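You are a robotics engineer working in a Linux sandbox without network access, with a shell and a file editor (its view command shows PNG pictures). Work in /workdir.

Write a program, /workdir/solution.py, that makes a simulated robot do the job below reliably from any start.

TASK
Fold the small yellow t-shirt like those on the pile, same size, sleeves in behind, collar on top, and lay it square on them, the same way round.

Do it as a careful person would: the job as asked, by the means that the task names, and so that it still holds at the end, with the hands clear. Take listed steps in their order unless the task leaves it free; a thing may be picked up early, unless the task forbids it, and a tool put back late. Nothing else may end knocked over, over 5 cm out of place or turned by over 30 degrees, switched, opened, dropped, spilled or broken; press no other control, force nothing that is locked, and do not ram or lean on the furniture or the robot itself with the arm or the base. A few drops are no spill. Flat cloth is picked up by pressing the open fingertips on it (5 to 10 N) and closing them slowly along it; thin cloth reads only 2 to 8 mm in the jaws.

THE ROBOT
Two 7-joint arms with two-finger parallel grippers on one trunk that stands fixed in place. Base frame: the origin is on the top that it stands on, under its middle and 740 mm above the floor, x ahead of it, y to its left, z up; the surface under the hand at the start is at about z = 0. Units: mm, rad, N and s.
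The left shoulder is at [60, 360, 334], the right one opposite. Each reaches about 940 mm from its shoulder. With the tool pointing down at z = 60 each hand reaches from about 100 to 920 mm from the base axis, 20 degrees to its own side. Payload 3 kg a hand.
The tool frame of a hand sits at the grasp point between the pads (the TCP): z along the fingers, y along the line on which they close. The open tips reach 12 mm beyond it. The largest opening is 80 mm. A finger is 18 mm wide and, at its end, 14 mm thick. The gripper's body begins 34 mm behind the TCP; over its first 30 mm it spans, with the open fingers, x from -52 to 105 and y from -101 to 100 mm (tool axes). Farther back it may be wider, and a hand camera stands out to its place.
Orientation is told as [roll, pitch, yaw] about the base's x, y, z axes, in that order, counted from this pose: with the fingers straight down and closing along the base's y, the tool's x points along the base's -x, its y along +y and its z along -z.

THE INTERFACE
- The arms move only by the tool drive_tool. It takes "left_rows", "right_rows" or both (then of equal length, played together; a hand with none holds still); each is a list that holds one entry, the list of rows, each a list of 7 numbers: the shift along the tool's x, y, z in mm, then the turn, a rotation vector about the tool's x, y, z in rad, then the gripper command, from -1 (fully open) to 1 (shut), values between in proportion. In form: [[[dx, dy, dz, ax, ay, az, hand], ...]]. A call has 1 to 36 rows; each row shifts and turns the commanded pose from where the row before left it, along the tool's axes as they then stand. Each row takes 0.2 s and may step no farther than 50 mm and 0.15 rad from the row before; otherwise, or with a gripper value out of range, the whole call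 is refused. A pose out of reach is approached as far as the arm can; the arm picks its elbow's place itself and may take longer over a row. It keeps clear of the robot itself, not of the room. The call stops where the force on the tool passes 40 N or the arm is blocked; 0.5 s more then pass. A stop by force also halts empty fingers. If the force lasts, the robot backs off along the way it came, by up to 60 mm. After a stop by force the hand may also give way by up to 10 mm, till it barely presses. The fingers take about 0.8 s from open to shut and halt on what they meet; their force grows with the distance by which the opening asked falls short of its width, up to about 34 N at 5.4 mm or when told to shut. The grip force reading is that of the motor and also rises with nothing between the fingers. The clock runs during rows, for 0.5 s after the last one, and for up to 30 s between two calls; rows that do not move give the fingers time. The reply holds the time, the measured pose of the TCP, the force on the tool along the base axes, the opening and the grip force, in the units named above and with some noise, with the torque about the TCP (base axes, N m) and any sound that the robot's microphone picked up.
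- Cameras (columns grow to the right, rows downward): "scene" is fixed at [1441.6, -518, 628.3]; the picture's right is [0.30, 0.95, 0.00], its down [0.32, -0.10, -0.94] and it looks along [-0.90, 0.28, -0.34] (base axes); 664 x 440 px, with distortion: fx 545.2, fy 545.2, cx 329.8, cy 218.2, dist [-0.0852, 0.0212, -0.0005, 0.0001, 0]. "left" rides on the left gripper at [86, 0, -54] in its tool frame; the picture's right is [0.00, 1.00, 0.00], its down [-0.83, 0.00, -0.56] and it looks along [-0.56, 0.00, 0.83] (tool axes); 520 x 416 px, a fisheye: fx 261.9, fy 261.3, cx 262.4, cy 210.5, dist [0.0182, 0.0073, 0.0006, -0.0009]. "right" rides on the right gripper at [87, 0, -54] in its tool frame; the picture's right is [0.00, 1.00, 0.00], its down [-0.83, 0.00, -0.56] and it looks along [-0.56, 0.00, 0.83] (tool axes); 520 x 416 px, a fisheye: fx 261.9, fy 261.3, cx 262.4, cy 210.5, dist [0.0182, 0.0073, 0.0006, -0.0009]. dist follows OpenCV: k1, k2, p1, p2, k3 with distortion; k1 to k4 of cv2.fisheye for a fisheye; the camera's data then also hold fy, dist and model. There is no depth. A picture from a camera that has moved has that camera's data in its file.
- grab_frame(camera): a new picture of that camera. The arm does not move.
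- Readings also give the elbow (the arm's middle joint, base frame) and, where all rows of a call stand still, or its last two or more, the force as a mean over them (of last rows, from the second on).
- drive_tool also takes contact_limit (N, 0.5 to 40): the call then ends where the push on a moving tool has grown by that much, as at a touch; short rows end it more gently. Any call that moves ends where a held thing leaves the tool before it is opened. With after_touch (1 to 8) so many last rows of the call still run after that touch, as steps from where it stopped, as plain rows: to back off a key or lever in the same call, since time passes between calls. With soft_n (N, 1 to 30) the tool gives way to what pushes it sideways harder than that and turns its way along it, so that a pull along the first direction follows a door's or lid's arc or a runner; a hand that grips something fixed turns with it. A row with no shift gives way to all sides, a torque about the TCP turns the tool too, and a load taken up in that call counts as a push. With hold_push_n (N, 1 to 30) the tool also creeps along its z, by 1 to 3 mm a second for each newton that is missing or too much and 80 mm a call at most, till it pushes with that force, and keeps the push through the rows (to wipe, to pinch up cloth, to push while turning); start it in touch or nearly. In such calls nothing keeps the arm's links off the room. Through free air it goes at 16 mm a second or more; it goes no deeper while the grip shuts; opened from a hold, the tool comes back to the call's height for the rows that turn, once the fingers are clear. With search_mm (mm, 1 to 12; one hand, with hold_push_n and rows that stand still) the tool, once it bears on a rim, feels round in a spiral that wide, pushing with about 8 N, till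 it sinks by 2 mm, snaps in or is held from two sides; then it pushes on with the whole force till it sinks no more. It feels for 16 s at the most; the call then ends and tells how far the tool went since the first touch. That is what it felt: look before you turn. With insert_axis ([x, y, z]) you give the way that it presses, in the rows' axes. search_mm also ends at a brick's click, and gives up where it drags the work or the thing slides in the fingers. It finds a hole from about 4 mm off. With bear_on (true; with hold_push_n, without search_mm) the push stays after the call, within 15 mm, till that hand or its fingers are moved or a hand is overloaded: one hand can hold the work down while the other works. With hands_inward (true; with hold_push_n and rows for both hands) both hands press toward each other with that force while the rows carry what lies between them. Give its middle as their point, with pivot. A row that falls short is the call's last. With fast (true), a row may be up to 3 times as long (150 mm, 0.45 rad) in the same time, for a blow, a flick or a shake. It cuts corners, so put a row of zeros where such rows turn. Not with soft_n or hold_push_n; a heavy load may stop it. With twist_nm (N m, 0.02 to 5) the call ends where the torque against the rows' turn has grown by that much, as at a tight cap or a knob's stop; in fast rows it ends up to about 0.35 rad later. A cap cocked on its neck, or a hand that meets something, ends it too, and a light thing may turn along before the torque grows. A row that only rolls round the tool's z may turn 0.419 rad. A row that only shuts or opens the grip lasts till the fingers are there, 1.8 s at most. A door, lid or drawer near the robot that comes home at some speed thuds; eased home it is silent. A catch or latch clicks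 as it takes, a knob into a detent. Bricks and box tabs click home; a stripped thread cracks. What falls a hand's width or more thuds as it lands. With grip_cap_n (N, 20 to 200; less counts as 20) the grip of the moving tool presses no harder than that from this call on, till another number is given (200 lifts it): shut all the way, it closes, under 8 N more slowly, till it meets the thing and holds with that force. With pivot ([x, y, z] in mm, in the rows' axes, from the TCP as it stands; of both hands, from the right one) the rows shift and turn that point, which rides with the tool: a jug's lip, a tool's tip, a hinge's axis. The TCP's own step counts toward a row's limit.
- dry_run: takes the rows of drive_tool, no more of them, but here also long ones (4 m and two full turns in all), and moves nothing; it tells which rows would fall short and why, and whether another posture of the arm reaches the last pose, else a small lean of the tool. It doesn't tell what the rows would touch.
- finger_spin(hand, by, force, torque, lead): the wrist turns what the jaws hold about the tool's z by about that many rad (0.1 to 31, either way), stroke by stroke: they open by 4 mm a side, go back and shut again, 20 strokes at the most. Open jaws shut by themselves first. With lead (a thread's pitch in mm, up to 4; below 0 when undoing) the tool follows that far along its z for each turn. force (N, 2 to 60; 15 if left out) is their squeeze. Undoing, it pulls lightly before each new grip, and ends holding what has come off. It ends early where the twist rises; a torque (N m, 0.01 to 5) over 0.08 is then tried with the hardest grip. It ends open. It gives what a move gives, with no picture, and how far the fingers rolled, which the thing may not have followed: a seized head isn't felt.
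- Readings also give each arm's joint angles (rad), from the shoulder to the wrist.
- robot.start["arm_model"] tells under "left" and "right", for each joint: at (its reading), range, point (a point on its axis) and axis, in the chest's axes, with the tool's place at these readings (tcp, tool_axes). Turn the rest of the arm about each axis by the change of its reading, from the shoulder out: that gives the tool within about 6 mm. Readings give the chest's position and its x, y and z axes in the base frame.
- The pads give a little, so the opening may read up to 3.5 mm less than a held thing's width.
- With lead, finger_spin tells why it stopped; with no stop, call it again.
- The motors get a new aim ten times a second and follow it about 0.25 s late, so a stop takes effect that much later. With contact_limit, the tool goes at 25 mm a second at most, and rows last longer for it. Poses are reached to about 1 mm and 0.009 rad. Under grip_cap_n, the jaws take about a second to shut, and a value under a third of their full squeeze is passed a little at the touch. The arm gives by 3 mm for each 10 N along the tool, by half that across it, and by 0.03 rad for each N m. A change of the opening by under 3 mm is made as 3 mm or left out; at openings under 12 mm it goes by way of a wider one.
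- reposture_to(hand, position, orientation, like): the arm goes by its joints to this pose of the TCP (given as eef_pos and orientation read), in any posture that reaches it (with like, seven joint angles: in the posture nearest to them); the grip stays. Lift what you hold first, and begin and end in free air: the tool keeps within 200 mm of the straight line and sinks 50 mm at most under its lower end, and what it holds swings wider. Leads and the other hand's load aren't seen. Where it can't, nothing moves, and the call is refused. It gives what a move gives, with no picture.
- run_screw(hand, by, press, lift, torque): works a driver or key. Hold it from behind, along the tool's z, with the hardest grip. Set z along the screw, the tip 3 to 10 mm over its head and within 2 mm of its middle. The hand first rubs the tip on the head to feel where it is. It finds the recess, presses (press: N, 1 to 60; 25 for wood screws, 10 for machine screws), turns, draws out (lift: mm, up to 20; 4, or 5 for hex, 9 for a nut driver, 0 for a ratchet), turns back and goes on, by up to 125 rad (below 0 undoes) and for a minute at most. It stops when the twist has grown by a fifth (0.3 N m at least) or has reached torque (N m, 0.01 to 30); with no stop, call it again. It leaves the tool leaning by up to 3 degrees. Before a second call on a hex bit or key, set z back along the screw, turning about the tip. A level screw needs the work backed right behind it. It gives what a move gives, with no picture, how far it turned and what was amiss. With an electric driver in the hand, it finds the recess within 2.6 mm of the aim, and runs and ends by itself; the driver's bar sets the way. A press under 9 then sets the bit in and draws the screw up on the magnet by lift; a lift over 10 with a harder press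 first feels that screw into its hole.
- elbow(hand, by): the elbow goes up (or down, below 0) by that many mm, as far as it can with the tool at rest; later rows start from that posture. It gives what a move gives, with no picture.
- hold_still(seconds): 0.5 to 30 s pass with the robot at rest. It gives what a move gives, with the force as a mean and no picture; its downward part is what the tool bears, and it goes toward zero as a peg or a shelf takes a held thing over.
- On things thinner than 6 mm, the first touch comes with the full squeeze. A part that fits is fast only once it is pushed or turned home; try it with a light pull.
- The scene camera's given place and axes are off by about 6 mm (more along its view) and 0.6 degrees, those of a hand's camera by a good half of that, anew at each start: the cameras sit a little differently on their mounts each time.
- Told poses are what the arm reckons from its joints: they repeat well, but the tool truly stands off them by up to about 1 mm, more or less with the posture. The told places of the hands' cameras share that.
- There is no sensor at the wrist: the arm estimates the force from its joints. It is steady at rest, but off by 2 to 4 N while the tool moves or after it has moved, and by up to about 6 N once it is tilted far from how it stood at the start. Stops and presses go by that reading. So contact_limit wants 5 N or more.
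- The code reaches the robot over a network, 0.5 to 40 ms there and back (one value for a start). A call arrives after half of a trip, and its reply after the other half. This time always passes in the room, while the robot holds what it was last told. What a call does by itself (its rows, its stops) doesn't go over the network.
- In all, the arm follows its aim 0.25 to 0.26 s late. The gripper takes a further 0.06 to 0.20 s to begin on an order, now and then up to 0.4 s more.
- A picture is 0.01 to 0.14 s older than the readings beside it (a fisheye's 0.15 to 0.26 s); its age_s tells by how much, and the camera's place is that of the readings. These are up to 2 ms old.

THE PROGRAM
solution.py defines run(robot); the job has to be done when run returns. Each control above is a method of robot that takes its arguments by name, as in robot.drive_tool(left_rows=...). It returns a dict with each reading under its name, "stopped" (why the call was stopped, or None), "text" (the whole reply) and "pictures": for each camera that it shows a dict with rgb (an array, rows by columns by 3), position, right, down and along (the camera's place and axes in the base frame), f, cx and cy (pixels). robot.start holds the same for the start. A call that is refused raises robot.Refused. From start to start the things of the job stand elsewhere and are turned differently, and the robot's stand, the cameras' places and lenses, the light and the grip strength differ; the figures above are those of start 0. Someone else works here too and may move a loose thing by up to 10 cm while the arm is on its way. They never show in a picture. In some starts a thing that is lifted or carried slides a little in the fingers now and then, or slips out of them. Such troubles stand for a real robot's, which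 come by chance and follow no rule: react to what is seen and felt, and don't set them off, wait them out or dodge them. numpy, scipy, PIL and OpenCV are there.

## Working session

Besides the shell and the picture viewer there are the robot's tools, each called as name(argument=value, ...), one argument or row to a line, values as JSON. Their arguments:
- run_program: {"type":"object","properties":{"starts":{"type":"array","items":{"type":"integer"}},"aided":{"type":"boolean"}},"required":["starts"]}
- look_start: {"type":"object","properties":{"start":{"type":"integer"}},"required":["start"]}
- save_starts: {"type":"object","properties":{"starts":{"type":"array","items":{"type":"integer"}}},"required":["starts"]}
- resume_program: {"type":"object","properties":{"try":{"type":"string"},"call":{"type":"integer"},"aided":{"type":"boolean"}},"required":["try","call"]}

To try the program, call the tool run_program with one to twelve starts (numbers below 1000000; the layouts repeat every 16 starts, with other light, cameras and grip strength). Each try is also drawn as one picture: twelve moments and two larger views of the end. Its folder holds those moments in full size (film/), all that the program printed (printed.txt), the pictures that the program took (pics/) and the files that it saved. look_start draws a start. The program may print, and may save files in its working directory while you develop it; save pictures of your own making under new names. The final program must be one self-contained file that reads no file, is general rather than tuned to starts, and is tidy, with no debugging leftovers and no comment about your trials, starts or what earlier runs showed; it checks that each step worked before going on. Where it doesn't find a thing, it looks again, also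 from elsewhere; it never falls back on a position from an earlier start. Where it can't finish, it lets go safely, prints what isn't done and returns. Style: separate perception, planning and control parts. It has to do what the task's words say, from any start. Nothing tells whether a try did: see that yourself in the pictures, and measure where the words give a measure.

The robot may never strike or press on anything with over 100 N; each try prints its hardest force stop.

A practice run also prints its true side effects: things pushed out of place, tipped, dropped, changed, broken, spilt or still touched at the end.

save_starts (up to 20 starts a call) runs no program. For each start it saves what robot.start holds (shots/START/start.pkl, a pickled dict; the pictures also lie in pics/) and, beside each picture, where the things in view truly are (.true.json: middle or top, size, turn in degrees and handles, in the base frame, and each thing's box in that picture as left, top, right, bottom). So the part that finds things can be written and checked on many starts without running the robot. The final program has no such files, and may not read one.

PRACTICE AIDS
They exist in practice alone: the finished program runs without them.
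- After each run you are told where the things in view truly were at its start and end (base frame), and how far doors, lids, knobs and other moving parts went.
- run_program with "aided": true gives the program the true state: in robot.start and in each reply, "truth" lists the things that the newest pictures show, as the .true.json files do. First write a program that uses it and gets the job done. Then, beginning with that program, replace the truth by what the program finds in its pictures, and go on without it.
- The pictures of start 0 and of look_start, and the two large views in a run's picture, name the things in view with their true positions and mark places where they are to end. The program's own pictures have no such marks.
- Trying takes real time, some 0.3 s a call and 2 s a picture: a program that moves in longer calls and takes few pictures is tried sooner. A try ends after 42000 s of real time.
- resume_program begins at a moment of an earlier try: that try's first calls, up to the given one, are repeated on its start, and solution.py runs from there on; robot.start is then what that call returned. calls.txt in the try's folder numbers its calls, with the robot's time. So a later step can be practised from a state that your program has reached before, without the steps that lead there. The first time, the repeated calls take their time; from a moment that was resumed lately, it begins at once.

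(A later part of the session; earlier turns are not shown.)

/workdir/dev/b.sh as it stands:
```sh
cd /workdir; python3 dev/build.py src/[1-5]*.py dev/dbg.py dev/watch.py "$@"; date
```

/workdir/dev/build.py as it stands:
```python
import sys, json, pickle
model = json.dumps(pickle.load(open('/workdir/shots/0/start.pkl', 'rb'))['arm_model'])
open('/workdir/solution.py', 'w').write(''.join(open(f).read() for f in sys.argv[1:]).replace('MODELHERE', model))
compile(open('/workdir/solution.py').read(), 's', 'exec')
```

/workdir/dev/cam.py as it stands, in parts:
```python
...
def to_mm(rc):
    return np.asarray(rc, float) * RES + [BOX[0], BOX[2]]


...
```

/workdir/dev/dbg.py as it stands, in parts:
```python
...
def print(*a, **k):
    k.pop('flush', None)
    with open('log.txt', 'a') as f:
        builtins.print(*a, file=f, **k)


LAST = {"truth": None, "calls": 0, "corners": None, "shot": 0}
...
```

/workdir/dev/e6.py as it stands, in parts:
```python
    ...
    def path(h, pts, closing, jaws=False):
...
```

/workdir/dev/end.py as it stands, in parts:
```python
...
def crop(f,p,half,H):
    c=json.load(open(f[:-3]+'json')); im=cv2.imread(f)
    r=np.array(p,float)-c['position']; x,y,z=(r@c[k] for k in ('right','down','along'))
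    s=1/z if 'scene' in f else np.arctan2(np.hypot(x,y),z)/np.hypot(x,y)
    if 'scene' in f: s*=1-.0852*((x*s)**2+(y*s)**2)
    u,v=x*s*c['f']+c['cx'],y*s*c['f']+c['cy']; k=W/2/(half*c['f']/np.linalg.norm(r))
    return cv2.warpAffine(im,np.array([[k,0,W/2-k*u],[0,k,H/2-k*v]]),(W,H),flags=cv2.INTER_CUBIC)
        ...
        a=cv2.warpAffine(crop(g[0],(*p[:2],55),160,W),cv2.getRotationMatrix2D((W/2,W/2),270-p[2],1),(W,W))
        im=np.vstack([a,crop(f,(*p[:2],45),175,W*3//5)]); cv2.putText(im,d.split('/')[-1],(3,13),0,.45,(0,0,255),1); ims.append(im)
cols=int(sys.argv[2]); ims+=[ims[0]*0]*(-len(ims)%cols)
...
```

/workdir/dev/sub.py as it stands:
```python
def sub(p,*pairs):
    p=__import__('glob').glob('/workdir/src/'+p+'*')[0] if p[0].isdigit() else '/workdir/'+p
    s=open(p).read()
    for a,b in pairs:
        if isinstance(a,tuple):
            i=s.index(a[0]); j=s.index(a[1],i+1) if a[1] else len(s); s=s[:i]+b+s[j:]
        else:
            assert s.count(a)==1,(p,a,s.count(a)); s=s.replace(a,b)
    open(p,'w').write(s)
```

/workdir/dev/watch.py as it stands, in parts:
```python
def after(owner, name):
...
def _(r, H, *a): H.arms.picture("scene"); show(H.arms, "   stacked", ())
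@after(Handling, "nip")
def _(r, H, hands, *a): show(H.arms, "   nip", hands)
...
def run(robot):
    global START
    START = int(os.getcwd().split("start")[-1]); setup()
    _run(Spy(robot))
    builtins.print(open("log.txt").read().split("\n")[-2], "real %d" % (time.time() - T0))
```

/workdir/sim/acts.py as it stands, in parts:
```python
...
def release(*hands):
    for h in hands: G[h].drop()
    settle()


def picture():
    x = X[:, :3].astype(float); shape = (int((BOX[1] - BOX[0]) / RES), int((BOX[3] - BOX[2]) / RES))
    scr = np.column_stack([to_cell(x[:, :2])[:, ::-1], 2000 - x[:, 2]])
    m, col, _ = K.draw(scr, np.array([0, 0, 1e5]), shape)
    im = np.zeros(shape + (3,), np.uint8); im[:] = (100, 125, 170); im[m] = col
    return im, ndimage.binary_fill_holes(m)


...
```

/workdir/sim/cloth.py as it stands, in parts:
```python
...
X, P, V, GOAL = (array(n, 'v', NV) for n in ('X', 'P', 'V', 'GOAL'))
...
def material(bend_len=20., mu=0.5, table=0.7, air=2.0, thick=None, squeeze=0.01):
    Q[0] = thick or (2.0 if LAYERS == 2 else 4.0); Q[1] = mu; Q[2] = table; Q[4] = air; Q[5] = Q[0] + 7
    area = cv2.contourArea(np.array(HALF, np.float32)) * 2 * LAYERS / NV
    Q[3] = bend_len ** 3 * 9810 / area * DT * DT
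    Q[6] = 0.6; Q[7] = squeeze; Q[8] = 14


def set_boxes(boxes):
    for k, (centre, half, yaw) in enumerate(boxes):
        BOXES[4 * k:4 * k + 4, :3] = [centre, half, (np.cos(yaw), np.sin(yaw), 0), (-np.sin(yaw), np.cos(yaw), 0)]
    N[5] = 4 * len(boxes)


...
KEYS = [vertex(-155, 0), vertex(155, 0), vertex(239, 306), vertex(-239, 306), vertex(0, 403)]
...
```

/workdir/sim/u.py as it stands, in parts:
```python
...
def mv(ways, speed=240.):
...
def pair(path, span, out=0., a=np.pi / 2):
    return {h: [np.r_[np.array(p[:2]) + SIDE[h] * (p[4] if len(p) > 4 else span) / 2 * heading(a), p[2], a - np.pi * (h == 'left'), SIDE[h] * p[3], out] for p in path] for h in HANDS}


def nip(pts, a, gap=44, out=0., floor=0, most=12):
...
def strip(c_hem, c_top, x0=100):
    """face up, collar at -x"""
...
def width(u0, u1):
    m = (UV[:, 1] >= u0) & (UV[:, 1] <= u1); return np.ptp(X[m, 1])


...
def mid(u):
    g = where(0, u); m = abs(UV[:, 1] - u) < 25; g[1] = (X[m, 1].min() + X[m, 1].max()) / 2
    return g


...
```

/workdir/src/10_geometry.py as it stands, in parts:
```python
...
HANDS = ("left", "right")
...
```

```bash
cd /workdir; python3 dev/lg.py 025 | sed 's/ *(\([0-9.]*\))//g'; python3 dev/end.py 025 4 330
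```

```text
025:1  1:tips 5.4/2.6 3.1 2:side 4.2/3.4 3:Z 4.7/4.4 {pile [321 454.] -3.1 222.0 181.0 41 true (324, 456, 86)} STRIP width 1.12 439 162 [160 152 150 146 150] collar -8 print [-34 -11] at [399 -36] 91 4:tips 4.0/4.4 5:side 6.4/4.0 6:side 3.6/4.8 7:top 5.0/6.4 8:Z 3.3/4.3 {pile [319 456.] -3.2 226.0 186.0 31 true (324, 456, 86)} STRIP width 0.75 436 169 [160 154 154 160 160] collar -5 print [-38 -10] at [398 -22] 90 9:U 6.8/6.2 FINAL size is 1.35 {size 226 x 217 widths [217 212 208 197 177 169.] fill 0.830 bulge 10 collar 7 turn -2.0 from [-105 -107.] to [125 111.} => Not done: t=252.2
025:2  1:tips 4.4/2.6 7.2 {!! #17 stopped in row 11 (right hand): the held thing left the tool; the commanded pose is now the measured one [400.8, -148.} <SLIP> 4.4/0.0  2:tips 5.2/7.6 3:side 4.0/4.0 4:side 4.4/3.8 5:side 3.2/3.6 6:Z 4.2/3.6 {pile [344 313.] 24.1 221.0 182.0 38 true (343, 318, 113)} STRIP print 1.10 433 166 [158 162 162 160 156] collar -1 print [-36 -17] at [397 -56] 90 7:tips 4.0/7.0 8:side 4.4/3.2 9:side 3.2/4.0 10:Z 4.4/4.2 {pile [344 313.] 24.1 221.0 181.0 40 true (343, 318, 113)} STRIP width 0.81 431 164 [148 152 156 158 160] collar 4 print [-31 -7] at [393 -58] 91 11:U 6.2/6.2 <the arms cannot follow the way safe> 5.8/5.2  {!! #151 stopped in row 8 (left hand): the force on the tool passed its limit at 43 N (the readings are from after the stop); } {While letting go: stopped in row 8 (left hand): the force on the tool passed its limit at 43 N (the readings are from after t} 44.0/44.0  {pile [344 314.] 24.1 221.0 182.0 38 true (343, 318, 113)} STRIP front 9.00 None 12:tips 7.2/6.4 13:tips 2.6/6.8 4.6 14:tips 4.8/3.4 => Not done: t=432.7
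025:3  1:tips 5.7/5.1 {!! #14 stopped in row 10 (right hand): the held thing left the tool; the commanded pose is now the measured one [414.7, -223.} <SLIP> 5.7/0.0  2:tips 7.2/3.9 3:side 6.0/5.1 4:side 4.5/3.6 5:side 4.2/3.3 6:Z 3.9/3.9 {pile [256 116.] 30.4 229.0 188.0 35 true (261, 118, 115)} STRIP print 2.44 444 187 [176 172 174 172 172] collar -22 print [-46 -37] at [ 389 -231] 89 7:tips 7.5/6.3 8:tips 7.5/3.9 9:side {!! #113 stopped in row 12 (left hand): the arm was blocked (arm near the other arm); the commanded pose is now the measured o} <stopped in row 12 (left hand): the> 44.1/43.8  10:side 3.6/4.5 11:tips 3.3/3.9 12:side 4.5/3.9 13:Z 3.9/3.6 {pile [257 115.] 28.2 226.0 186.0 33 true (261, 118, 115)} STRIP print 1.87 448 175 [166 168 168 170 172] collar -21 print [-44 -28] at [ 390 -225] 89 14:tips 8.1/5.4 => Not done: t=377.4
025:5  1:tips 4.6/4.2 2:tips 3.4/4.6 3:top 4.0/4.2 4:side 4.4/3.0 5:Z 4.2/4.2 {pile [259 176.] -17.8 221.0 180.0 36 true (259, 178, 71)} STRIP sticks 0.74 431 178 [162 160 164 170 174] collar 1 print [-34  1] at [ 397 -166] -90 6:U 4.8/6.3 4.8 <the fingers did not get hold of the> 4.8/6.3  {pile [260 176.] -17.8 221.0 181.0 32 true (259, 178, 71)} STRIP tapers 0.83 414 179 [166 156 164 176 176] collar 10 print [-31 -1] at [ 397 -170] -91 7:U 6.7/6.7 FINAL edges are 1.64 {size 222 x 210 widths [207 211 211 200 187 176.] fill 0.880 bulge 4 collar -11 turn -5.3 from [-109 -87.] to [116 125.} => Not done: t=209.9
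025:6  1:tips 4.9/1.6 0.0 <the fingers did not get hold of the> 4.9/0.0  2:tips 7.7/5.9 3:side 4.7/3.0 4:side 6.8/3.4 5:Z 3.4/3.5 {pile [306 481.] -4.3 223.0 183.0 31 true (299, 481, 85)} STRIP length 0.44 438 179 [170 168 174 172 172] collar 3 print [-38 -3] at [350 -24] 91 6:U 7.4/7.8 FINAL edges are 1.57 {size 229 x 204 widths [205 202 198 189 178 171.] fill 0.853 bulge 7 collar 8 turn 7.1 from [-102 -124.] to [126 82.]} => Not done: t=159.6
025:7  1:tips 5.6/3.7 2:side 3.4/3.1 3:Z 4.7/4.0 {pile [342 233.] -6.1 220.0 181.0 34 true (342, 236, 83)} STRIP width 0.62 440 165 [160 156 158 158 162] collar -2 print [-33 -2] at [ 404 -110] 89 4:U 4.7/4.7 5.9/5.0 <the fingers did not get hold of the> 5.9/5.0  {pile [342 232.] -6.2 220.0 181.0 36 true (342, 236, 83)} STRIP width 0.55 413 166 [160 158 152 162 162] collar 5 print [-31 -3] at [ 404 -105] 89 5:U 5.9/6.2 FINAL collar is 1.41 {size 233 x 205 widths [202 198 198 198 178 172.] fill 0.834 bulge 6 collar 31 turn 6.5 from [ -95 -116.] to [132 94.]} => Not done: t=145.9
025:8  1:tips 5.0/1.8 2.2 2:top 2.8/1.8 3.2 3:side 3.0/6.4 4:tips 4.8/6.8 5:side 4.8/3.2 6:Z 4.4/4.8 {pile [263 102.] 34.4 220.0 181.0 40 true (258, 98, 123)} STRIP width 1.00 440 161 [152 150 152 152 156] collar -11 print [-30 -9] at [ 405 -252] 90 7:U 6.2/4.8 7.0 FINAL size is 1.12 {size 221 x 209 widths [208 210 200 189 167 161.] fill 0.831 bulge 10 collar -18 turn -2.9 from [-106 -97.] to [117 110} => Not done: t=217.5
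025:9  79.9/79.9  => Not done: t=217.5
025:10  1:tips 4.5/3.1 2:side 3.3/3.8 3:side 3.8/3.8 4:Z 6.0/7.2 {pile [312 243.] -11.5 219.0 181.0 36 true (310, 245, 77)} STRIP length 0.52 441 177 [162 166 172 174 174] collar -1 print [-38  2] at [398 -91] -91 5:U 6.3/7.5 FINAL is not 0.60 {size 228 x 184 widths [181 185 183 179 173 166.] fill 0.903 bulge 2 collar -7 turn -1.9 from [-108 -85.] to [116 100.]} => The shirt t=129.3
025:11  1:tips 2.6/2.2 3.0/3.3 2:tips 3.0/4.1 3:side 4.8/3.3 4:side 5.2/3.3 5:Z 5.2/5.2 {pile [348 406.] -3.4 221.0 182.0 39 true (349, 407, 86)} STRIP collar 0.73 438 165 [158 156 156 160 162] collar 11 print [-35 -7] at [400 -34] 91 6:U 7.4/7.4 FINAL size is 1.73 {size 223 x 222 widths [217 223 217 203 185 171.] fill 0.827 bulge 10 collar 6 turn -2.5 from [ -96 -105.] to [128 118.} => Not done: t=164.1
025:13  1:tips 4.3/0.0 0.0 <the fingers did not get hold of the> 4.3/0.0  2:tips 4.0/4.3 3:tips 3.4/6.5 4:hem 5.3/4.3 5:side 5.6/6.2 6:side 5.3/6.2 7:Z 4.3/4.0 {pile [333 418.] -22.4 225.0 183.0 37 true (333, 419, 66)} STRIP collar 0.87 439 172 [164 156 158 162 164] collar 13 print [-39 -4] at [392 -14] -90 8:U 5.3/7.8 FINAL size is 1.15 {size 223 x 210 widths [206 210 205 198 180 166.] fill 0.859 bulge 5 collar 4 turn 2.5 from [-113 -106.] to [114 105.]} => Not done: t=205.9
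025:15  1:tips 3.8/1.8 0.0 <the fingers did not get hold of the> 3.8/0.0  2:tips 7.7/3.5 3:tips 3.8/5.6 4:tips 6.3/5.6 5:top 5.9/5.9 6:side 4.9/3.5 7:side 3.8/4.2 8:top 6.6/7.3 9:side 4.5/4.2 10:Z 3.5/3.8 {pile [242 538.] 8.6 223.0 184.0 31 true (238, 542, 98)} STRIP width 1.12 435 157 [152 148 150 150 150] collar -7 print [-35  0] at [349 -28] 90 11:tips 4.2/6.6 12:side 3.5/4.2 13:side 7.0/3.5 14:Z 4.9/3.8 => Not done: t=389.3
```

View /workdir/tmp/a.png

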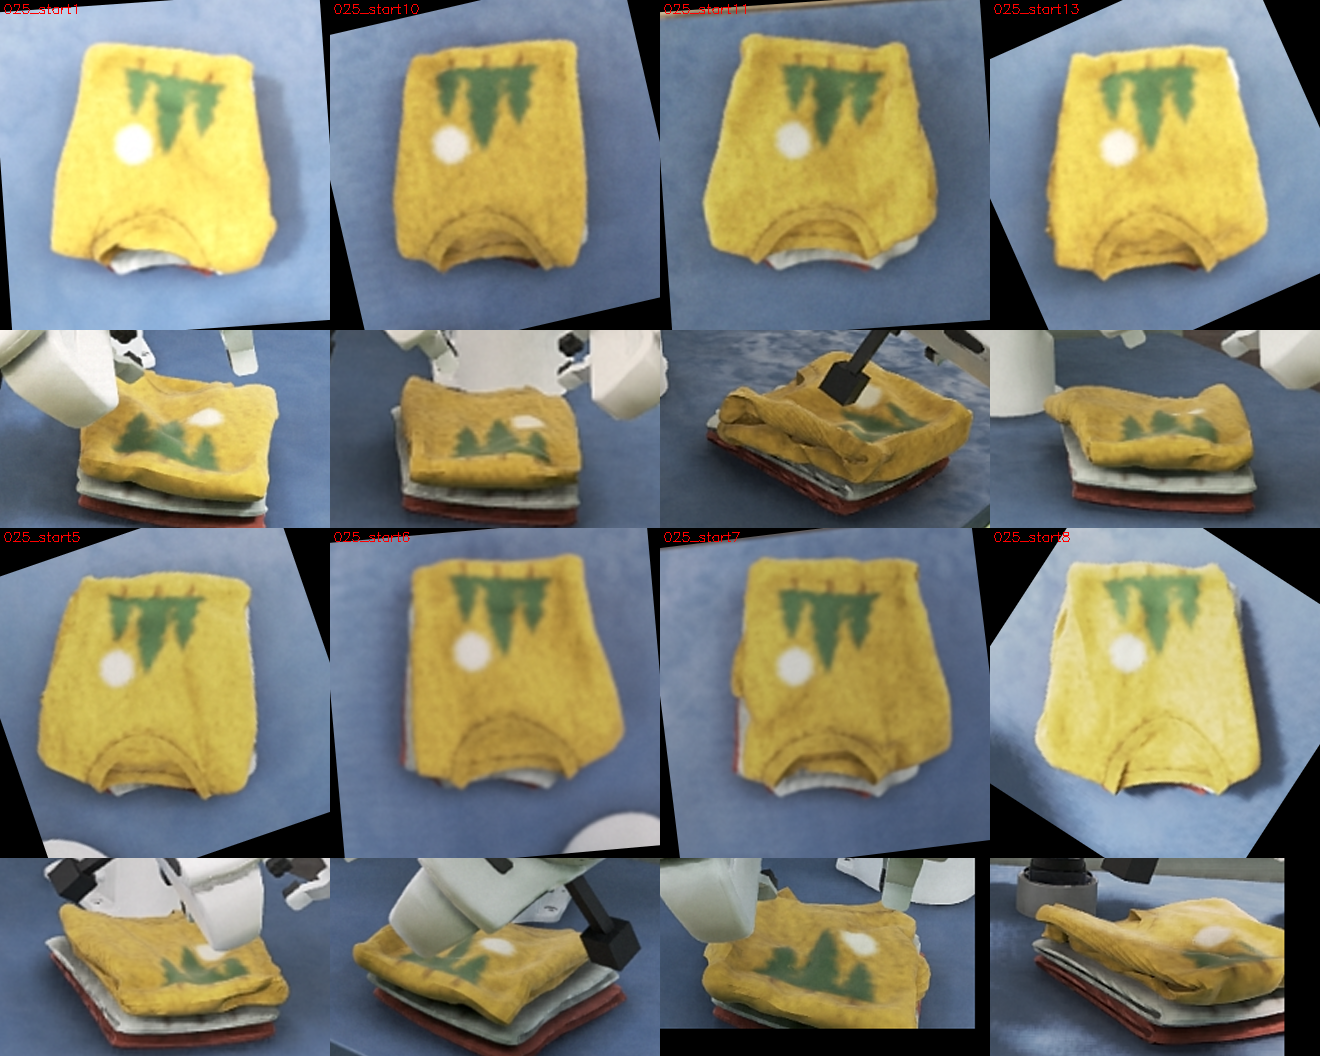

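```bash
cd /workdir && cat sim/u.py sim/scan.py; sed -n 1,200p sim/cloth.py | cut -c1-190 | head -150
```

```text
"""Folding and landing trials without arms."""
from acts import *
from scipy.spatial.transform import Slerp
P6 = {h: np.array([300., 0, 300, 0, 0, 0]) for h in HANDS}


def frame(p): return rpy(yaw=p[3]) @ Rotation.from_rotvec([p[4], p[5], 0]).as_matrix()


def mv(ways, speed=240.):
    track = {h: [P6[h]] for h in ways}
    for pts in zip(*ways.values()):
        goal = dict(zip(ways, pts))
        n = max(1, int(np.ceil(max(max(norm(goal[h][:3] - track[h][-1][:3]) / speed, norm(goal[h][3:] - track[h][-1][3:]) / .55) for h in ways) / .04)))
        for h in ways: track[h] += list(np.linspace(track[h][-1], goal[h], n + 1)[1:])
    for h in ways:
        t = np.array([track[h][0]] * 3 + track[h] + [track[h][-1]] * 10); track[h] = ndimage.uniform_filter1d(t, 6, axis=0, mode='nearest')
    for row in zip(*track.values()):
        for h, p in zip(ways, row): P6[h] = p; G[h].aim(p[:3], frame(p))
        K.advance(2)


def pair(path, span, out=0., a=np.pi / 2):
    return {h: [np.r_[np.array(p[:2]) + SIDE[h] * (p[4] if len(p) > 4 else span) / 2 * heading(a), p[2], a - np.pi * (h == 'left'), SIDE[h] * p[3], out] for p in path] for h in HANDS}


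def nip(pts, a, gap=44, out=0., floor=0, most=12):
    for h, p in zip(HANDS, pts):
        n = K.layers_at(p) * 2 // K.LAYERS
        P6[h] = np.array([p[0], p[1], floor + 12 + min(n, 10) * 1.8, a - np.pi * (h == 'left'), 0, out])
        G[h].take(P6[h][:3], frame(P6[h]), gap, most * K.LAYERS // 2)
    for s in np.linspace(0, 1, 9)[1:]:
        for h in HANDS: G[h].shut(s); G[h].aim(P6[h][:3], frame(P6[h]))
        K.advance(2)


TABLE = ((-485, 0, -20), (1000, 3000, 20), 0)
ZP = [(215, 190, 0), (150, 165, .3), (105, 105, .5), (70, 58, .6), (30, 36, .6), (0, 28, .6)]


def wrapped(s, c, r):
    """cloth coordinate s folded under at c with radius r: position and drop"""
    c0 = c - np.pi * r / 2; t = np.clip((s - c0) / r, 0, np.pi)
    return np.minimum(s, c0) + r * np.sin(t) - np.maximum(s - c0 - np.pi * r, 0), t


def strip(c_hem, c_top, x0=100):
    """face up, collar at -x"""
    v, u = UV.T; c = c_hem + (c_top - c_hem) * u / 400; r = np.where(v > 0, 7., 10.)
    p, t = wrapped(abs(v), c, r); off = K.SIDE * K.Q[0] / 2
    K.place(np.column_stack([x0 + 420 - u, np.sign(v) * (p + off * np.sin(t)), 24 - r * (1 - np.cos(t)) + off * np.cos(t)]))
    for g in G.values(): g.drop()
    K.set_boxes([((0, 0, -500), (3000, 3000, 500), 0)]); settle()


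def width(u0, u1):
    m = (UV[:, 1] >= u0) & (UV[:, 1] <= u1); return np.ptp(X[m, 1])


def report():
    pts = to_mm(np.argwhere(picture()[1]))
    return 'hem %d mid %d top %d | x %d..%d hemx %d neck %d | %s' % (width(0, 40), width(185, 225), width(330, 420), X[:, 0].min() - 300, X[:, 0].max() - 300, X[UV[:, 1] < 5, 0].mean() - 300, X[KEYS[4], 0] - 300, measure())


LAND = [(-100, 290, .75), (-95, 255, .7), (-50, 215, .7), (0, 170, .7), (55, 118, .7), (90, 85, .7), (108, 74, .7)]


def carry(u=205, span=125, out=-.25, land=LAND, speed=100, tag='', hang=False, gap=50):
    g = where(0, u); g[1] = (X[abs(UV[:, 1] - u) < 25, 1].min() + X[abs(UV[:, 1] - u) < 25, 1].max()) / 2
    nip([g + [0, span / 2], g - [0, span / 2]], np.pi / 2, gap, out)
    mv(pair([(*g, 120, 0), (*g, 320, 0)], span, out), 140)
    mv(pair([(300 + land[0][0] + 60, 0, 340, land[0][2])], span, out), 200)
    K.set_boxes([((0, 0, -500), (3000, 3000, 500), 0), ((300, 0, 0), (114, 94, 42), 0)])
    mv(pair([(300 + land[0][0], 0, *land[0][1:])], span, out), 120)
    tips = np.abs(X[KEYS[:2], 1]).mean()
    if hang: shot(tag + ' hang', 1)
    mv(pair([(300 + p[0], 0, *p[1:]) for p in land[1:]], span, out), speed)
    release(*HANDS); print('%-28s tips %d' % (tag, tips), report(), flush=True)
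    SHOTS.append((K.top_view((300, 0), 340, 1.6), tag))


def mid(u):
    g = where(0, u); m = abs(UV[:, 1] - u) < 25; g[1] = (X[m, 1].min() + X[m, 1].max()) / 2
    return g


def side(tag):
    x = X[:, :3].astype(float); c = (x[:, 0].min() + x[:, 0].max()) / 2
    scr = np.column_stack([(x[:, 0] - c) / 2 + 106, 200 - x[:, 2] / 2, 2000 + x[:, 1]])
    m, col, _ = K.draw(scr, np.array([0, -1e5, 0]), (212, 212)); im = np.zeros((212, 212, 3), np.uint8); im[:] = (100, 125, 170); im[m] = col
    SHOTS.append((im, tag))


def roll(path, u=205, span=125, out=-.25, tag='', film=False, speed=140):
    g = mid(u); nip([g + [0, span / 2], g - [0, span / 2]], np.pi / 2, 50, out)
    path = [(g[0] + p[0], g[1], *p[1:]) for p in path]
    for part in ([[p] for p in path] if film else [path]):
        mv(pair(part, span, out), speed)
        if film: side('')
    release(*HANDS); print('%-28s' % tag, report(), flush=True); SHOTS.append((K.top_view(None, 340, 1.6), tag))


def carry2(d=50, span=125, out=-.25, tag='', film=False, tilt=.2):
    g = mid(380); g[0] = X[:, 0].min() + d; nip([g + [0, span / 2], g - [0, span / 2]], np.pi / 2, 56, out)
    mv(pair([(g[0] + 20, g[1], 100, 0), (g[0] + 80, g[1], 280, tilt)], span, out), 140)
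    mv(pair([(400, 0, 280, tilt)], span, out), 200)
    if film: side('hang')
    K.set_boxes([((0, 0, -500), (3000, 3000, 500), 0), ((300, 0, 0), (114, 94, 42), 0)])
    L = 215 - d; e = 186 + d
    for p in [(405, 50 + L), (405 - .35 * L, 50 + .75 * L), (e + 25, 50 + .35 * L), (e + 8, 72)]:
        mv(pair([(p[0], 0, p[1], tilt)], span, out), 100)
        if film: side('')
    release(*HANDS); print('%-28s' % tag, report(), flush=True); SHOTS.append((K.top_view((300, 0), 340, 1.6), tag))


def turn_all(a):
    x = X[:, :3].astype(float); c = (x.min(0) + x.max(0))[:2] / 2; x[:, :2] = turned(x[:, :2] - c, a) + [300, 0]; X[:, :3] = x; V[:] = 0


def half(uc=192):
    """face up, collar at -y, hem folded under"""
    v, u = UV.T; p, t = wrapped(420 - u, 420 - uc, 6.); off = K.SIDE * K.Q[0] / 2
    K.place(np.column_stack([270 - v, -(110 - p - off * np.sin(t)), 16 - 6 * (1 - np.cos(t)) + off * np.cos(t)]))
    for g in G.values(): g.drop()
    K.set_boxes([TABLE]); settle()


def zpass(pts, zp=ZP, out=0., tag='Z'):
    pts = sorted(pts, key=lambda p: -p[1]); span = norm(pts[0] - pts[1]); y = (pts[0] + pts[1])[1] / 2
    nip(pts, np.pi / 2, 44, out)
    mv(pair([(pts[0][0], y, 100, 0), (430, y, 400, 0), (565, y, 370, 0), (565, y, 230, 0), (475 - zp[0][0], y, zp[0][1], 0)], span, out))
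    mv(pair([(475 - a, y, z, t) for a, z, t in zp[1:]], span, out), 130); release(*HANDS)
    turn_all(-np.pi / 2); K.set_boxes([((0, 0, -500), (3000, 3000, 500), 0)]); print('%-28s' % tag, report()); SHOTS.append((K.top_view(None, 340, 1.6), tag))
import sys, json; sys.path.insert(0,'/workdir/sim')
from u import *
def trial(p, tag=''):
    K.material(p['b'],p['mu'],.7,squeeze=p['sq']); strip(p['ch'],p['ct']); r=dict(w0=width(0,40),w1=width(185,225),w2=width(330,420))
    g=mid(p['u']); span=r['w1']-2*p['inset']; out=-.25; nip([g+[0,span/2],g-[0,span/2]],np.pi/2,p['gap'],out)
    mv(pair([(*g,60,0)],span,out),140); span+=p['dspan']; out+=p['dout']
    mv(pair([(*g,120,0),(*g,320,0)],span,out),140); t=p['tilt']; s0=p['s0']
    mv(pair([(300+s0,0,320,t)],span,out),200)
    K.set_boxes([((0,0,-500),(3000,3000,500),0),((300,0,0),(114,94,42),0)])
    a=np.linspace(0,np.pi/2,8); e=p['round']
    mv(pair([(300+s0+(88-s0)*np.sin(k)**e,0,74+(p['z0']-74)*abs(np.cos(k))**e,t+(.6-t)*k/a[-1]) for k in a],span,out),p['speed'])
    release(*HANDS); m=picture()[1]; pts=to_mm(np.argwhere(m))
    r.update(hem=width(0,60),mid=width(185,225),top=width(330,420),fill=m.sum()*4/np.prod(np.ptp(pts,axis=0)+2),z=X[:,2].max(),L=np.ptp(pts[:,0]),W=np.ptp(pts[:,1]))
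    SHOTS.append((K.top_view((300,0),340,1.6),tag)); return {k:float(v) for k,v in r.items()}
R=dict(b=(16,22),mu=(.4,.9),sq=(.1,.4),ch=(70,100),ct=(80,105),u=(185,215),inset=(15,42),gap=(30,60),dspan=(-15,8),dout=(-.3,.3),tilt=(0,.8),s0=(-160,-95),z0=(210,270),round=(1,2.4),speed=(70,200))
if __name__=='__main__':
    rng=np.random.default_rng(int(sys.argv[1])); t0=time.time()
    while time.time()-t0<float(sys.argv[2]):
        p={k:float(rng.uniform(*v)) for k,v in R.items()}; print(json.dumps([p,trial(p)]),flush=True)
"""A stand-in cloth (position-based, small steps) for trying out strategies offline."""
import os
import numpy as np, cv2
from scipy.spatial import Delaunay
from jit import array, kernel, macro

LAYERS = int(os.environ.get('LAYERS', 2))
STEP = float(os.environ.get('STEP', 23))
HALF = [(0, 0), (155, 0), (152, 244), (188, 236), (239, 306), (148, 380), (52, 418), (28, 406), (0, 403)]
OPEN_EDGE = {0, 3, 6, 7}


def build():
    pts, opens = [], []
    for k, (a, b) in enumerate(zip(HALF[:-1], HALF[1:])):
        a, b = np.array(a, float), np.array(b, float)
        n = max(1, int(round(np.linalg.norm(b - a) / STEP)))
        for i in range(n):
            pts.append(a + (b - a) * i / n); opens.append(k in OPEN_EDGE and (i > 0 or k == 0 or k - 1 in OPEN_EDGE))
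    pts.append(np.array(HALF[-1], float)); opens.append(True)
    ring = np.array(pts + [p * [-1, 1] for p in pts[-2:0:-1]]); opens = np.array(opens + opens[-2:0:-1])
    poly = ring.astype(np.float32).reshape(-1, 1, 2)
    rng = np.random.default_rng(1); inner = []
    for r, u in enumerate(np.arange(STEP * .87, 415, STEP * .87)):
        for v in np.arange(-12, 13) * STEP + (r % 2) * STEP / 2:
            if cv2.pointPolygonTest(poly, (float(v), float(u)), True) > STEP * .55: inner.append((v, u))
    uv = np.vstack([ring, inner]); nb = len(ring)
    for it in range(6):
        tri = Delaunay(uv).simplices
        tri = tri[[cv2.pointPolygonTest(poly, tuple(map(float, c)), True) > 1.5 for c in uv[tri].mean(1)]]
        acc, cnt = np.zeros_like(uv), np.zeros(len(uv))
        for i in range(3):
            np.add.at(acc, tri[:, i], uv[tri].mean(1)); np.add.at(cnt, tri[:, i], 1)
        if it < 5: uv[nb:] = (acc / np.maximum(cnt, 1)[:, None])[nb:]
    a, b, c = (uv[tri[:, i]] for i in range(3))
    flip = (b - a)[:, 0] * (c - a)[:, 1] - (b - a)[:, 1] * (c - a)[:, 0] < 0
    tri[flip] = tri[flip][:, ::-1]
    side = np.zeros(len(uv)); tside = np.ones(len(tri))
    if LAYERS == 2:
        free = np.r_[opens, np.ones(len(uv) - nb, bool)]
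        twin = np.arange(len(uv)); twin[free] = len(uv) + np.arange(free.sum())
        side = np.r_[free * 1., -np.ones(free.sum())]
        back = twin[tri][:, ::-1]; back = back[(back >= len(uv)).any(1)]
        uv = np.vstack([uv, uv[free]]); tside = np.r_[tside, -np.ones(len(back))]; tri = np.vstack([tri, back])
    edges = {}
    for t, (a, b, c) in enumerate(tri):
        for i, j, k in ((a, b, c), (b, c, a), (c, a, b)): edges.setdefault((min(i, j), max(i, j)), []).append((k, tside[t]))
    bends, weights = [], []
    for (i, j), o in edges.items():
        for s in (1, -1):
            q = [k for k, f in o if f == s]
            if len(q) == 2:
                P = uv[[i, j, q[0], q[1]]]
                cot = lambda u, v: (u @ v) / abs(u[0] * v[1] - u[1] * v[0])
                e0, e1, e2, e3, e4 = P[1] - P[0], P[2] - P[0], P[3] - P[0], P[2] - P[1], P[3] - P[1]
                c1, c2, c3, c4 = cot(e0, e1), cot(e0, e2), cot(-e0, e3), cot(-e0, e4)
                area = (abs(e0[0] * e1[1] - e0[1] * e1[0]) + abs(e0[0] * e2[1] - e0[1] * e2[0])) / 2
                bends.append((i, j, q[0], q[1])); weights.append(np.array([c3 + c4, c1 + c2, -c1 - c3, -c2 - c4]) / np.sqrt(area))
    return uv, side, tri, tside, np.array(list(edges)), np.array(bends), np.array(weights)


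UV, SIDE, TRIS, TSIDE, EDGES, BENDS, BWEIGHT = build()
NV, NT, NE, NB = len(UV), len(TRIS), len(EDGES), len(BENDS)
NE2, NB4, MAXC = 2 * NE, 4 * NB, 120000
X, P, V, GOAL = (array(n, 'v', NV) for n in ('X', 'P', 'V', 'GOAL'))
W = array('W', 'f', NV)
E = array('E', 'i', NE2); E[:] = EDGES.ravel()
L = array('L', 'f', NE2); L[::2] = np.linalg.norm(UV[EDGES[:, 0]] - UV[EDGES[:, 1]], axis=1)
T = array('T', 'i', 3 * NT); T[:] = TRIS.ravel()
B = array('B', 'i', NB4); B[:] = BENDS.ravel()
BW = array('BW', 'f', NB4); BW[:] = BWEIGHT.ravel()
LO, HI = array('LO', 'v', NE + NT + NV), array('HI', 'v', NE + NT + NV)
ORD = array('ORD', 'i', NE + NT + NV); KLO = array('KLO', 'f', NE + NT + NV); KHI = array('KHI', 'f', NE + NT + NV)
SLO, SHI = array('SLO', 'v', NE + NT + NV), array('SHI', 'v', NE + NT + NV)
CVT, CEE = array('CVT', 'i', 2 * MAXC), array('CEE', 'i', 2 * MAXC)
MVT, MEE = array('MVT', 'i', NV * NT), array('MEE', 'i', NE * NE)
CI, CW, CN = array('CI', 'i', 4 * MAXC), array('CW', 'f', 4 * MAXC), array('CN', 'v', 4 * MAXC)
N = array('N', 'i', 16)            # 0 vt candidates, 1 ee candidates, 2 contacts, 3 stamp, 4 substeps left to the goal, 5 boxes
Q = array('Q', 'f', 16)            # 0 thickness, 1 mu cloth, 2 mu table, 3 bend, 4 air, 5 margin
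BOXES = array('BOXES', 'v', 16)    # centre, half size, x axis, y axis
DT = 0.001
N[3] = 10
NTV = NT + NV


@macro
def near_vt():
    a = X[ia]
    e1 = X[ib] - a
    e2 = X[ic] - a
    r = X[iv] - a
    n = cross(e1, e2)
    nn = 1.0 / (sq(n) + 1e-6)
    wb = dot(cross(r, e2), n) * nn
    wc = dot(cross(e1, r), n) * nn
    wa = 1.0 - wb - wc
    n = n * sqrt(nn)
    d = dot(r, n)
    inside = min(wa, min(wb, wc))


@macro
def near_ee():
    a = X[iv]
    e1 = X[ia] - a
    r = X[ib]
    e2 = X[ic] - r
    r = r - a
    n = cross(e1, e2)
    n2 = sq(n)
    nn = 1.0 / (n2 + 1e-6)
    wb = dot(cross(r, e2), n) * nn
    wc = dot(cross(r, e1), n) * nn
    n = n * sqrt(nn)
    d = -dot(r, n)
    inside = min(min(wb, 1.0 - wb), min(wc, 1.0 - wc))


@kernel
def boxes():
    m = Q[5] * 0.5
    for k in range(NE):
        a = X[E[2 * k]]
        b = X[E[2 * k + 1]]
        LO[k] = min(a, b) - m
        HI[k] = max(a, b) + m
    for k in range(NT):
        a = X[T[3 * k]]
        b = X[T[3 * k + 1]]
        c = X[T[3 * k + 2]]
        LO[k + NE] = min(min(a, b), c) - m
        HI[k + NE] = max(max(a, b), c) + m
    for k in range(NV):
        LO[k + (NE + NT)] = X[k] - m
        HI[k + (NE + NT)] = X[k] + m


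@kernel
def broad():
    m = Q[5]
    c = 0
    for p in range(NE):
        lo = SLO[p]
        hi = SHI[p]
        far = KHI[p]
        for q in range(p + 1, NE):
            if KLO[q] > far:
                break
            if top(max(lo - SHI[q], SLO[q] - hi)) > 0.0:
                continue
```

```bash
cd /workdir/sim && cat acts.py | head -70; grep -n "class Grip" -A48 cloth.py; grep -n "def material" -A12 cloth.py
```

```text
"""Actions without arms."""
import numpy as np, cv2, sys, time
from scipy import ndimage
import cloth as K
from cloth import X, V, UV, KEYS
exec(open('/workdir/src/10_geometry.py').read()); exec(open('/workdir/dev/cam.py').read()); exec(open('/workdir/src/25_pattern.py').read())
G = {h: K.Grip() for h in HANDS}; POSE = {h: np.array([300., 0, 300, 0]) for h in HANDS}
RNG = np.random.default_rng(0); SHOTS = []


def reset(seed, edge=500, vary=True):
    global RNG
    RNG = np.random.default_rng(seed)
    for g in G.values(): g.drop()
    K.set_boxes([((0, 0, -500), (3000, 3000, 500), 0)])
    if vary: K.material(RNG.uniform(15, 24), RNG.uniform(.35, .8), RNG.uniform(.5, .9))
    K.crumple(RNG)
    K.set_boxes([((edge - 1000, 0, -20), (1000, 3000, 20), 0)])


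def settle(most=1.2):
    for k in range(int(most / .1)):
        K.advance(5)
        if k and np.abs(V[:, :3]).max() < 25: break


def move(ways, speed=240.):
    """ways: hand -> list of (x, y, z[, yaw])"""
    track = {h: [POSE[h]] for h in ways}
    for pts in zip(*ways.values()):
        goal = {h: np.r_[p, track[h][-1][len(p):]] for h, p in zip(ways, pts)}
        n = max(1, int(np.ceil(max(max(norm(goal[h][:3] - track[h][-1][:3]) / speed, abs(goal[h][3] - track[h][-1][3]) / .68) for h in ways) / .04)))
        for h in ways: track[h] += list(np.linspace(track[h][-1], goal[h], n + 1)[1:])
    for h in ways:
        t = np.array([track[h][0]] * 3 + track[h] + [track[h][-1]] * 10); track[h] = ndimage.uniform_filter1d(t, 6, axis=0, mode='nearest')
    for row in zip(*track.values()):
        for h, p in zip(ways, row): POSE[h] = p; G[h].aim(p[:3], rpy(0, 0, p[3]))
        K.advance(2)


def pinch(grabs, gap=44, most=None):
    for h, (p, yaw) in grabs.items():
        n = K.layers_at(p) * 2 // K.LAYERS; floor = 0
        POSE[h] = np.array([p[0], p[1], 12 + min(n, 6) * 1.8 + floor, yaw])
        G[h].take(POSE[h][:3], rpy(0, 0, yaw), gap, (most or RNG.choice([2, 4, 4])) * K.LAYERS // 2)
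    for s in np.linspace(0, 1, 9)[1:]:
        for h in grabs: G[h].shut(s); G[h].aim(POSE[h][:3], rpy(0, 0, POSE[h][3]))
        K.advance(2)
    return all(len(G[h].idx) for h in grabs)


def release(*hands):
    for h in hands: G[h].drop()
    settle()


def picture():
    x = X[:, :3].astype(float); shape = (int((BOX[1] - BOX[0]) / RES), int((BOX[3] - BOX[2]) / RES))
    scr = np.column_stack([to_cell(x[:, :2])[:, ::-1], 2000 - x[:, 2]])
    m, col, _ = K.draw(scr, np.array([0, 0, 1e5]), shape)
    im = np.zeros(shape + (3,), np.uint8); im[:] = (100, 125, 170); im[m] = col
    return im, ndimage.binary_fill_holes(m)


def shot(tag, view=0, marks=()):
    im = K.top_view(size=640, view=view); c = (X[:, :2].min(0) + X[:, :2].max(0)) / 2
    for p in marks: cv2.circle(im, tuple(int(v) for v in ((np.array(p[:2]) - c) / 2 + 160)[::-1]), 4, (255, 0, 0), 2)
    SHOTS.append((im, tag))


499:class Grip:
500-    """Cloth points pinned to a tool frame (columns: across, closing, along the fingers)."""
501-    def __init__(s): s.idx = np.zeros(0, int); s.local = np.zeros((0, 3)); s.layers = 0
502-
503-    def take(s, pos, frame, gap, most=4):
504-        x = X[:, :3].astype(float); loc = (x - pos) @ frame
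505-        near = np.flatnonzero((abs(loc[:, 0]) < 13) & (abs(loc[:, 1]) < gap / 2 + 3) & (W > 0) & (loc[:, 2] < 45) & (loc[:, 2] > -60))
506-        count = max(layers_at((pos + frame[:, 1] * k * gap / 2 + frame[:, 2] * 12)[:2]) for k in (-1, -.5, 0, .5, 1))
507-        if len(near) and count: near = near[layers_above(x[near]) < most]
508-        else: near = near[:0]
509-        s.idx, s.first = near, loc[near]; s.layers = min(count, most) if len(near) else 0
510-        s.last = s.first.copy()
511-        if len(near):
512-            c = s.first[:, 1]; depth = layers_above(x[near]); mid = (c.max() + c.min()) / 2; half = np.ptp(c) / 2
513-            s.last[:, 1] = np.clip((c - mid) * .25, -1, 1) * (1 + (s.layers - 1 - np.minimum(depth, s.layers - 1)) * 2.0)
514-            s.last[:, 2] = 10.5 - np.maximum(half - abs(c - mid), 0) * 0.85 - (s.layers - 1 - np.minimum(depth, s.layers - 1)) * 2.0
515-        W[near] = 0; s.local = s.first.copy()
516-
517-    def shut(s, share):
518-        s.local = s.first + (s.last - s.first) * [share, share, np.sqrt(share)]
519-
520-    def aim(s, pos, frame):
521-        GOAL[s.idx, :3] = pos + s.local @ frame.T
522-
523-    def drop(s):
524-        W[s.idx] = 1; s.idx = s.idx[:0]; s.local = s.local[:0]; s.layers = 0
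525-
526-    def where(s):
527-        return UV[s.idx].mean(0) if len(s.idx) else None
528-
529-
530-def strain():
531-    return (np.linalg.norm(X[EDGES[:, 0], :3] - X[EDGES[:, 1], :3], axis=1) / L[::2] - 1)
532-
533-
534-def crumple(rng, centre=(330, -100)):
535-    flat(np.array([0., 0.]), rng.uniform(0, 6.3), rng.choice([-1, 1]))
536-    k = rng.integers(NV); idx = np.flatnonzero(np.linalg.norm(UV - UV[k], axis=1) < 18); W[idx] = 0; GOAL[:] = X
537-    GOAL[idx, 2] += 520; advance(70); advance(15)
538-    for n in range(4):
539-        GOAL[idx, :3] += np.r_[rng.normal(0, 35, 2), -115]; advance(22)
540-    W[:] = 1; advance(50)
541-    X[:, :2] += np.array(centre) - (X[:, :2].min(0) + X[:, :2].max(0)) / 2; V[:] = 0
358:def material(bend_len=20., mu=0.5, table=0.7, air=2.0, thick=None, squeeze=0.01):
359-    Q[0] = thick or (2.0 if LAYERS == 2 else 4.0); Q[1] = mu; Q[2] = table; Q[4] = air; Q[5] = Q[0] + 7
360-    area = cv2.contourArea(np.array(HALF, np.float32)) * 2 * LAYERS / NV
361-    Q[3] = bend_len ** 3 * 9810 / area * DT * DT
362-    Q[6] = 0.6; Q[7] = squeeze; Q[8] = 14
363-
364-
365-def set_boxes(boxes):
366-    for k, (centre, half, yaw) in enumerate(boxes):
367-        BOXES[4 * k:4 * k + 4, :3] = [centre, half, (np.cos(yaw), np.sin(yaw), 0), (-np.sin(yaw), np.cos(yaw), 0)]
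368-    N[5] = 4 * len(boxes)
369-
370-
```

```bash
cd /workdir && python3 - <<'E'
import cv2,glob,numpy as np
ims=[]
for s in (1,10,11,13,5,6,7,8,2,3):
    for f in sorted(glob.glob('runs/025_start%d/v*_Z*.png'%s))[-1:]:
        n=int(f.split('/v')[1][:2]); g=glob.glob('runs/025_start%d/v%02d_*'%(s,n+1))[0]; col=[]
        for k,(a,b) in ((f,(65,290)),(g,(150,285))):
            im=cv2.imread(k); B,G,R=np.moveaxis(im.astype(float),2,0); m=((G-B)/(G+B+8)>.22)&(R>G); m[285:]=0
            c=int(np.percentile(np.nonzero(m)[1],[1,99]).mean()); col.append(im[a:b,c-130:c+130])
        t=np.vstack(col); cv2.putText(t,str(s),(3,15),0,.5,(0,0,255),2); ims.append(t)
cv2.imwrite('tmp/a.png',np.vstack([np.hstack(ims[:5]),np.hstack(ims[5:])]))
E
```

```text
(no output)
```

View /workdir/tmp/a.png

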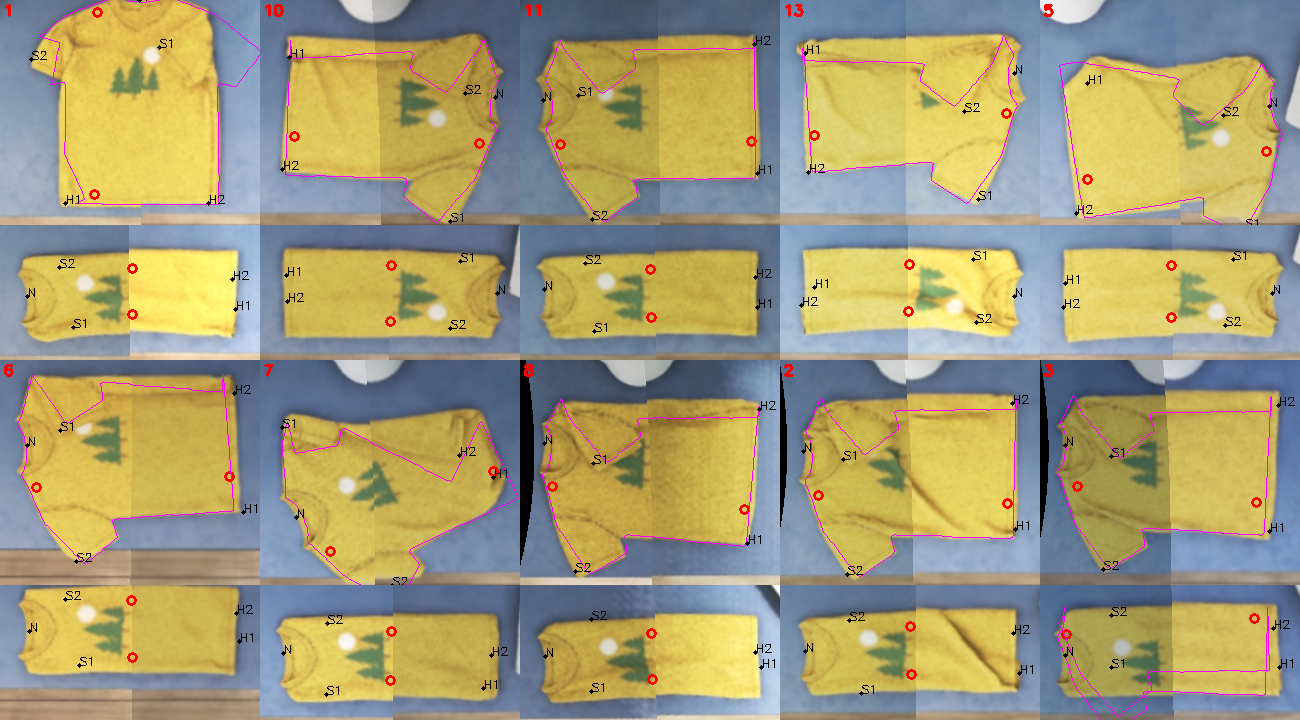

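```bash
cd /workdir/sim && sed -n 70,100p acts.py | grep -n "def sheet" -A8; cat > u2.py <<'E'
import sys; sys.path.insert(0,'/workdir/sim')
from u import *
def trial(c,inset,splay,dspan=0,ct=None,b=20,mu=.5,twist=0,gap=50):
    K.material(b,mu,.7,squeeze=.2); strip(c,ct or c); w=width(185,225); h0=np.ptp(X[KEYS[:2],1])
    g=mid(200); span=w-2*inset; out=-.3; nip([g+[0,span/2],g-[0,span/2]],np.pi/2,gap,out)
    mv(pair([(*g,70,0)],span,out),140); span+=dspan; out-=splay
    mv(pair([(*g,290,0)],span,out),140); mv(pair([(195,0,300,.6)],span,out),200)
    K.set_boxes([((0,0,-500),(3000,3000,500),0),((300,0,0),(114,94,42),0)])
    mv(pair([(400-205*s,0,42+z,.7) for s,z in ((1.0, 220), (0.88, 183), (0.67, 138), (0.43, 96), (0.19, 58), (0.0, 32))],span,out),110)
    release(*HANDS); m=picture()[1]; pts=to_mm(np.argwhere(m))
    print('w %d gap %d inset %d splay %.1f dspan %d -> hem %d mid %d top %d hemgap %d sleeves %d fill %.2f'%(w,h0,inset,splay,dspan,width(0,60),width(185,225),width(300,420),np.ptp(X[KEYS[:2],1]),np.diff(X[KEYS[2:4],1])[0],m.sum()*4/np.prod(np.ptp(pts,axis=0)+2)),flush=True)
if __name__=='__main__': exec(sys.argv[1])
E
export OMP_NUM_THREADS=1; (STEP=15 LAYERS=1 timeout 550 python3 u2.py "for i in (25,35,45):
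  for s in (0,.4,.8): trial(90,i,s)" > ../tmp/o1 2>&1 &  STEP=15 LAYERS=1 timeout 550 python3 u2.py "for i in (30,45,55):
  for s in (0,.4,.8): trial(83,i,s,b=17,mu=.3)" > ../tmp/o2 2>&1; wait); cat ../tmp/o1 ../tmp/o2; grep -E "LOOK|U span" /workdir/runs/025_start11/log.txt | tail -2
```

```text
w 167 gap 51 inset 25 splay 0.0 dspan 0 -> hem 215 mid 170 top 239 hemgap 157 sleeves -89 fill 0.74
w 167 gap 51 inset 25 splay 0.4 dspan 0 -> hem 197 mid 178 top 226 hemgap 117 sleeves 7 fill 0.79
w 167 gap 51 inset 25 splay 0.8 dspan 0 -> hem 128 mid 166 top 215 hemgap 5 sleeves 53 fill 0.79
w 167 gap 51 inset 35 splay 0.0 dspan 0 -> hem 130 mid 177 top 219 hemgap 72 sleeves 28 fill 0.82
w 167 gap 51 inset 35 splay 0.4 dspan 0 -> hem 137 mid 174 top 200 hemgap 61 sleeves 73 fill 0.83
w 167 gap 51 inset 35 splay 0.8 dspan 0 -> hem 176 mid 149 top 182 hemgap 139 sleeves 99 fill 0.77
w 167 gap 51 inset 45 splay 0.0 dspan 0 -> hem 117 mid 182 top 192 hemgap 28 sleeves 56 fill 0.87
w 167 gap 51 inset 45 splay 0.4 dspan 0 -> hem 137 mid 174 top 197 hemgap 14 sleeves 39 fill 0.82
w 167 gap 51 inset 45 splay 0.8 dspan 0 -> hem 112 mid 161 top 189 hemgap 36 sleeves 67 fill 0.83
w 154 gap 24 inset 30 splay 0.0 dspan 0 -> hem 182 mid 165 top 188 hemgap 94 sleeves -10 fill 0.79
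w 154 gap 24 inset 30 splay 0.4 dspan 0 -> hem 148 mid 160 top 196 hemgap 17 sleeves 69 fill 0.82
w 154 gap 24 inset 30 splay 0.8 dspan 0 -> hem 164 mid 158 top 186 hemgap 69 sleeves 100 fill 0.78
w 154 gap 24 inset 45 splay 0.0 dspan 0 -> hem 131 mid 161 top 196 hemgap 7 sleeves 32 fill 0.84
w 154 gap 24 inset 45 splay 0.4 dspan 0 -> hem 133 mid 160 top 182 hemgap 18 sleeves 101 fill 0.81
w 154 gap 24 inset 45 splay 0.8 dspan 0 -> hem 111 mid 156 top 182 hemgap 4 sleeves 77 fill 0.82
w 154 gap 24 inset 55 splay 0.0 dspan 0 -> hem 145 mid 152 top 169 hemgap 64 sleeves 22 fill 0.77
w 154 gap 24 inset 55 splay 0.4 dspan 0 -> hem 150 mid 154 top 165 hemgap 81 sleeves -10 fill 0.81
w 154 gap 24 inset 55 splay 0.8 dspan 0 -> hem 81 mid 140 top 152 hemgap 78 sleeves 84 fill 0.85
LOOK 6 #83 t=164.1 real=1432
  U span 96 angle 181
```

```bash
cd /workdir && sed -n 80,86p runs/025_start11/calls.txt | cut -c1-120; python3 - <<'E'
exec(open('dev/sub.py').read())
sub('dev/watch.py',('    global START\n','    global START, RUN\n    RUN = os.getcwd().split("/")[-1].split("_")[0]\n'),
('''@after(Handling, "nip")''','''@after(None, "pile_has_moved")
def _(r, *a): LAST["arms"].picture("scene")
@after(Arms, "__init__")
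def _(r, A, *a): LAST["arms"] = A
@after(Handling, "nip")'''))
sub('dev/end.py',("[1:]:","[2::2]:"),("crop(f,(*p[:2],45),175,W*3//5)])","crop(f,(*p[:2],45),175,W//2)]+([crop([q for q in sorted(glob.glob(d+'/pics/*_scene.png')) if q<f][-1],(480,p[1],190),190,W*3//4)] if len(sys.argv)>4 else []))"))
E
cat > dev/x2.py <<'E'

MAX_STACKINGS, MAX_STEPS = 1, 1


@after(Job, "survey")
def _(r, J): J.sides_folded, J.foldings = True, 9


def setup():
    global SPLAY, CARRY_INSET
    CARRY_INSET, SPLAY = [(45, .4), (45, .1), (38, .7)][(int(RUN) - 26) % 3]
    print("size", CARRY_INSET, SPLAY)
E
bash dev/b.sh dev/x2.py
```

```text
80 159.7 s grab_frame
81 164.1 s drive_tool
82 164.1 s grab_frame
83 164.1 s grab_frame
84 168.8 s drive_tool
85 171.0 s drive_tool
86 173.1 s drive_tool
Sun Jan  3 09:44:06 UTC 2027
```

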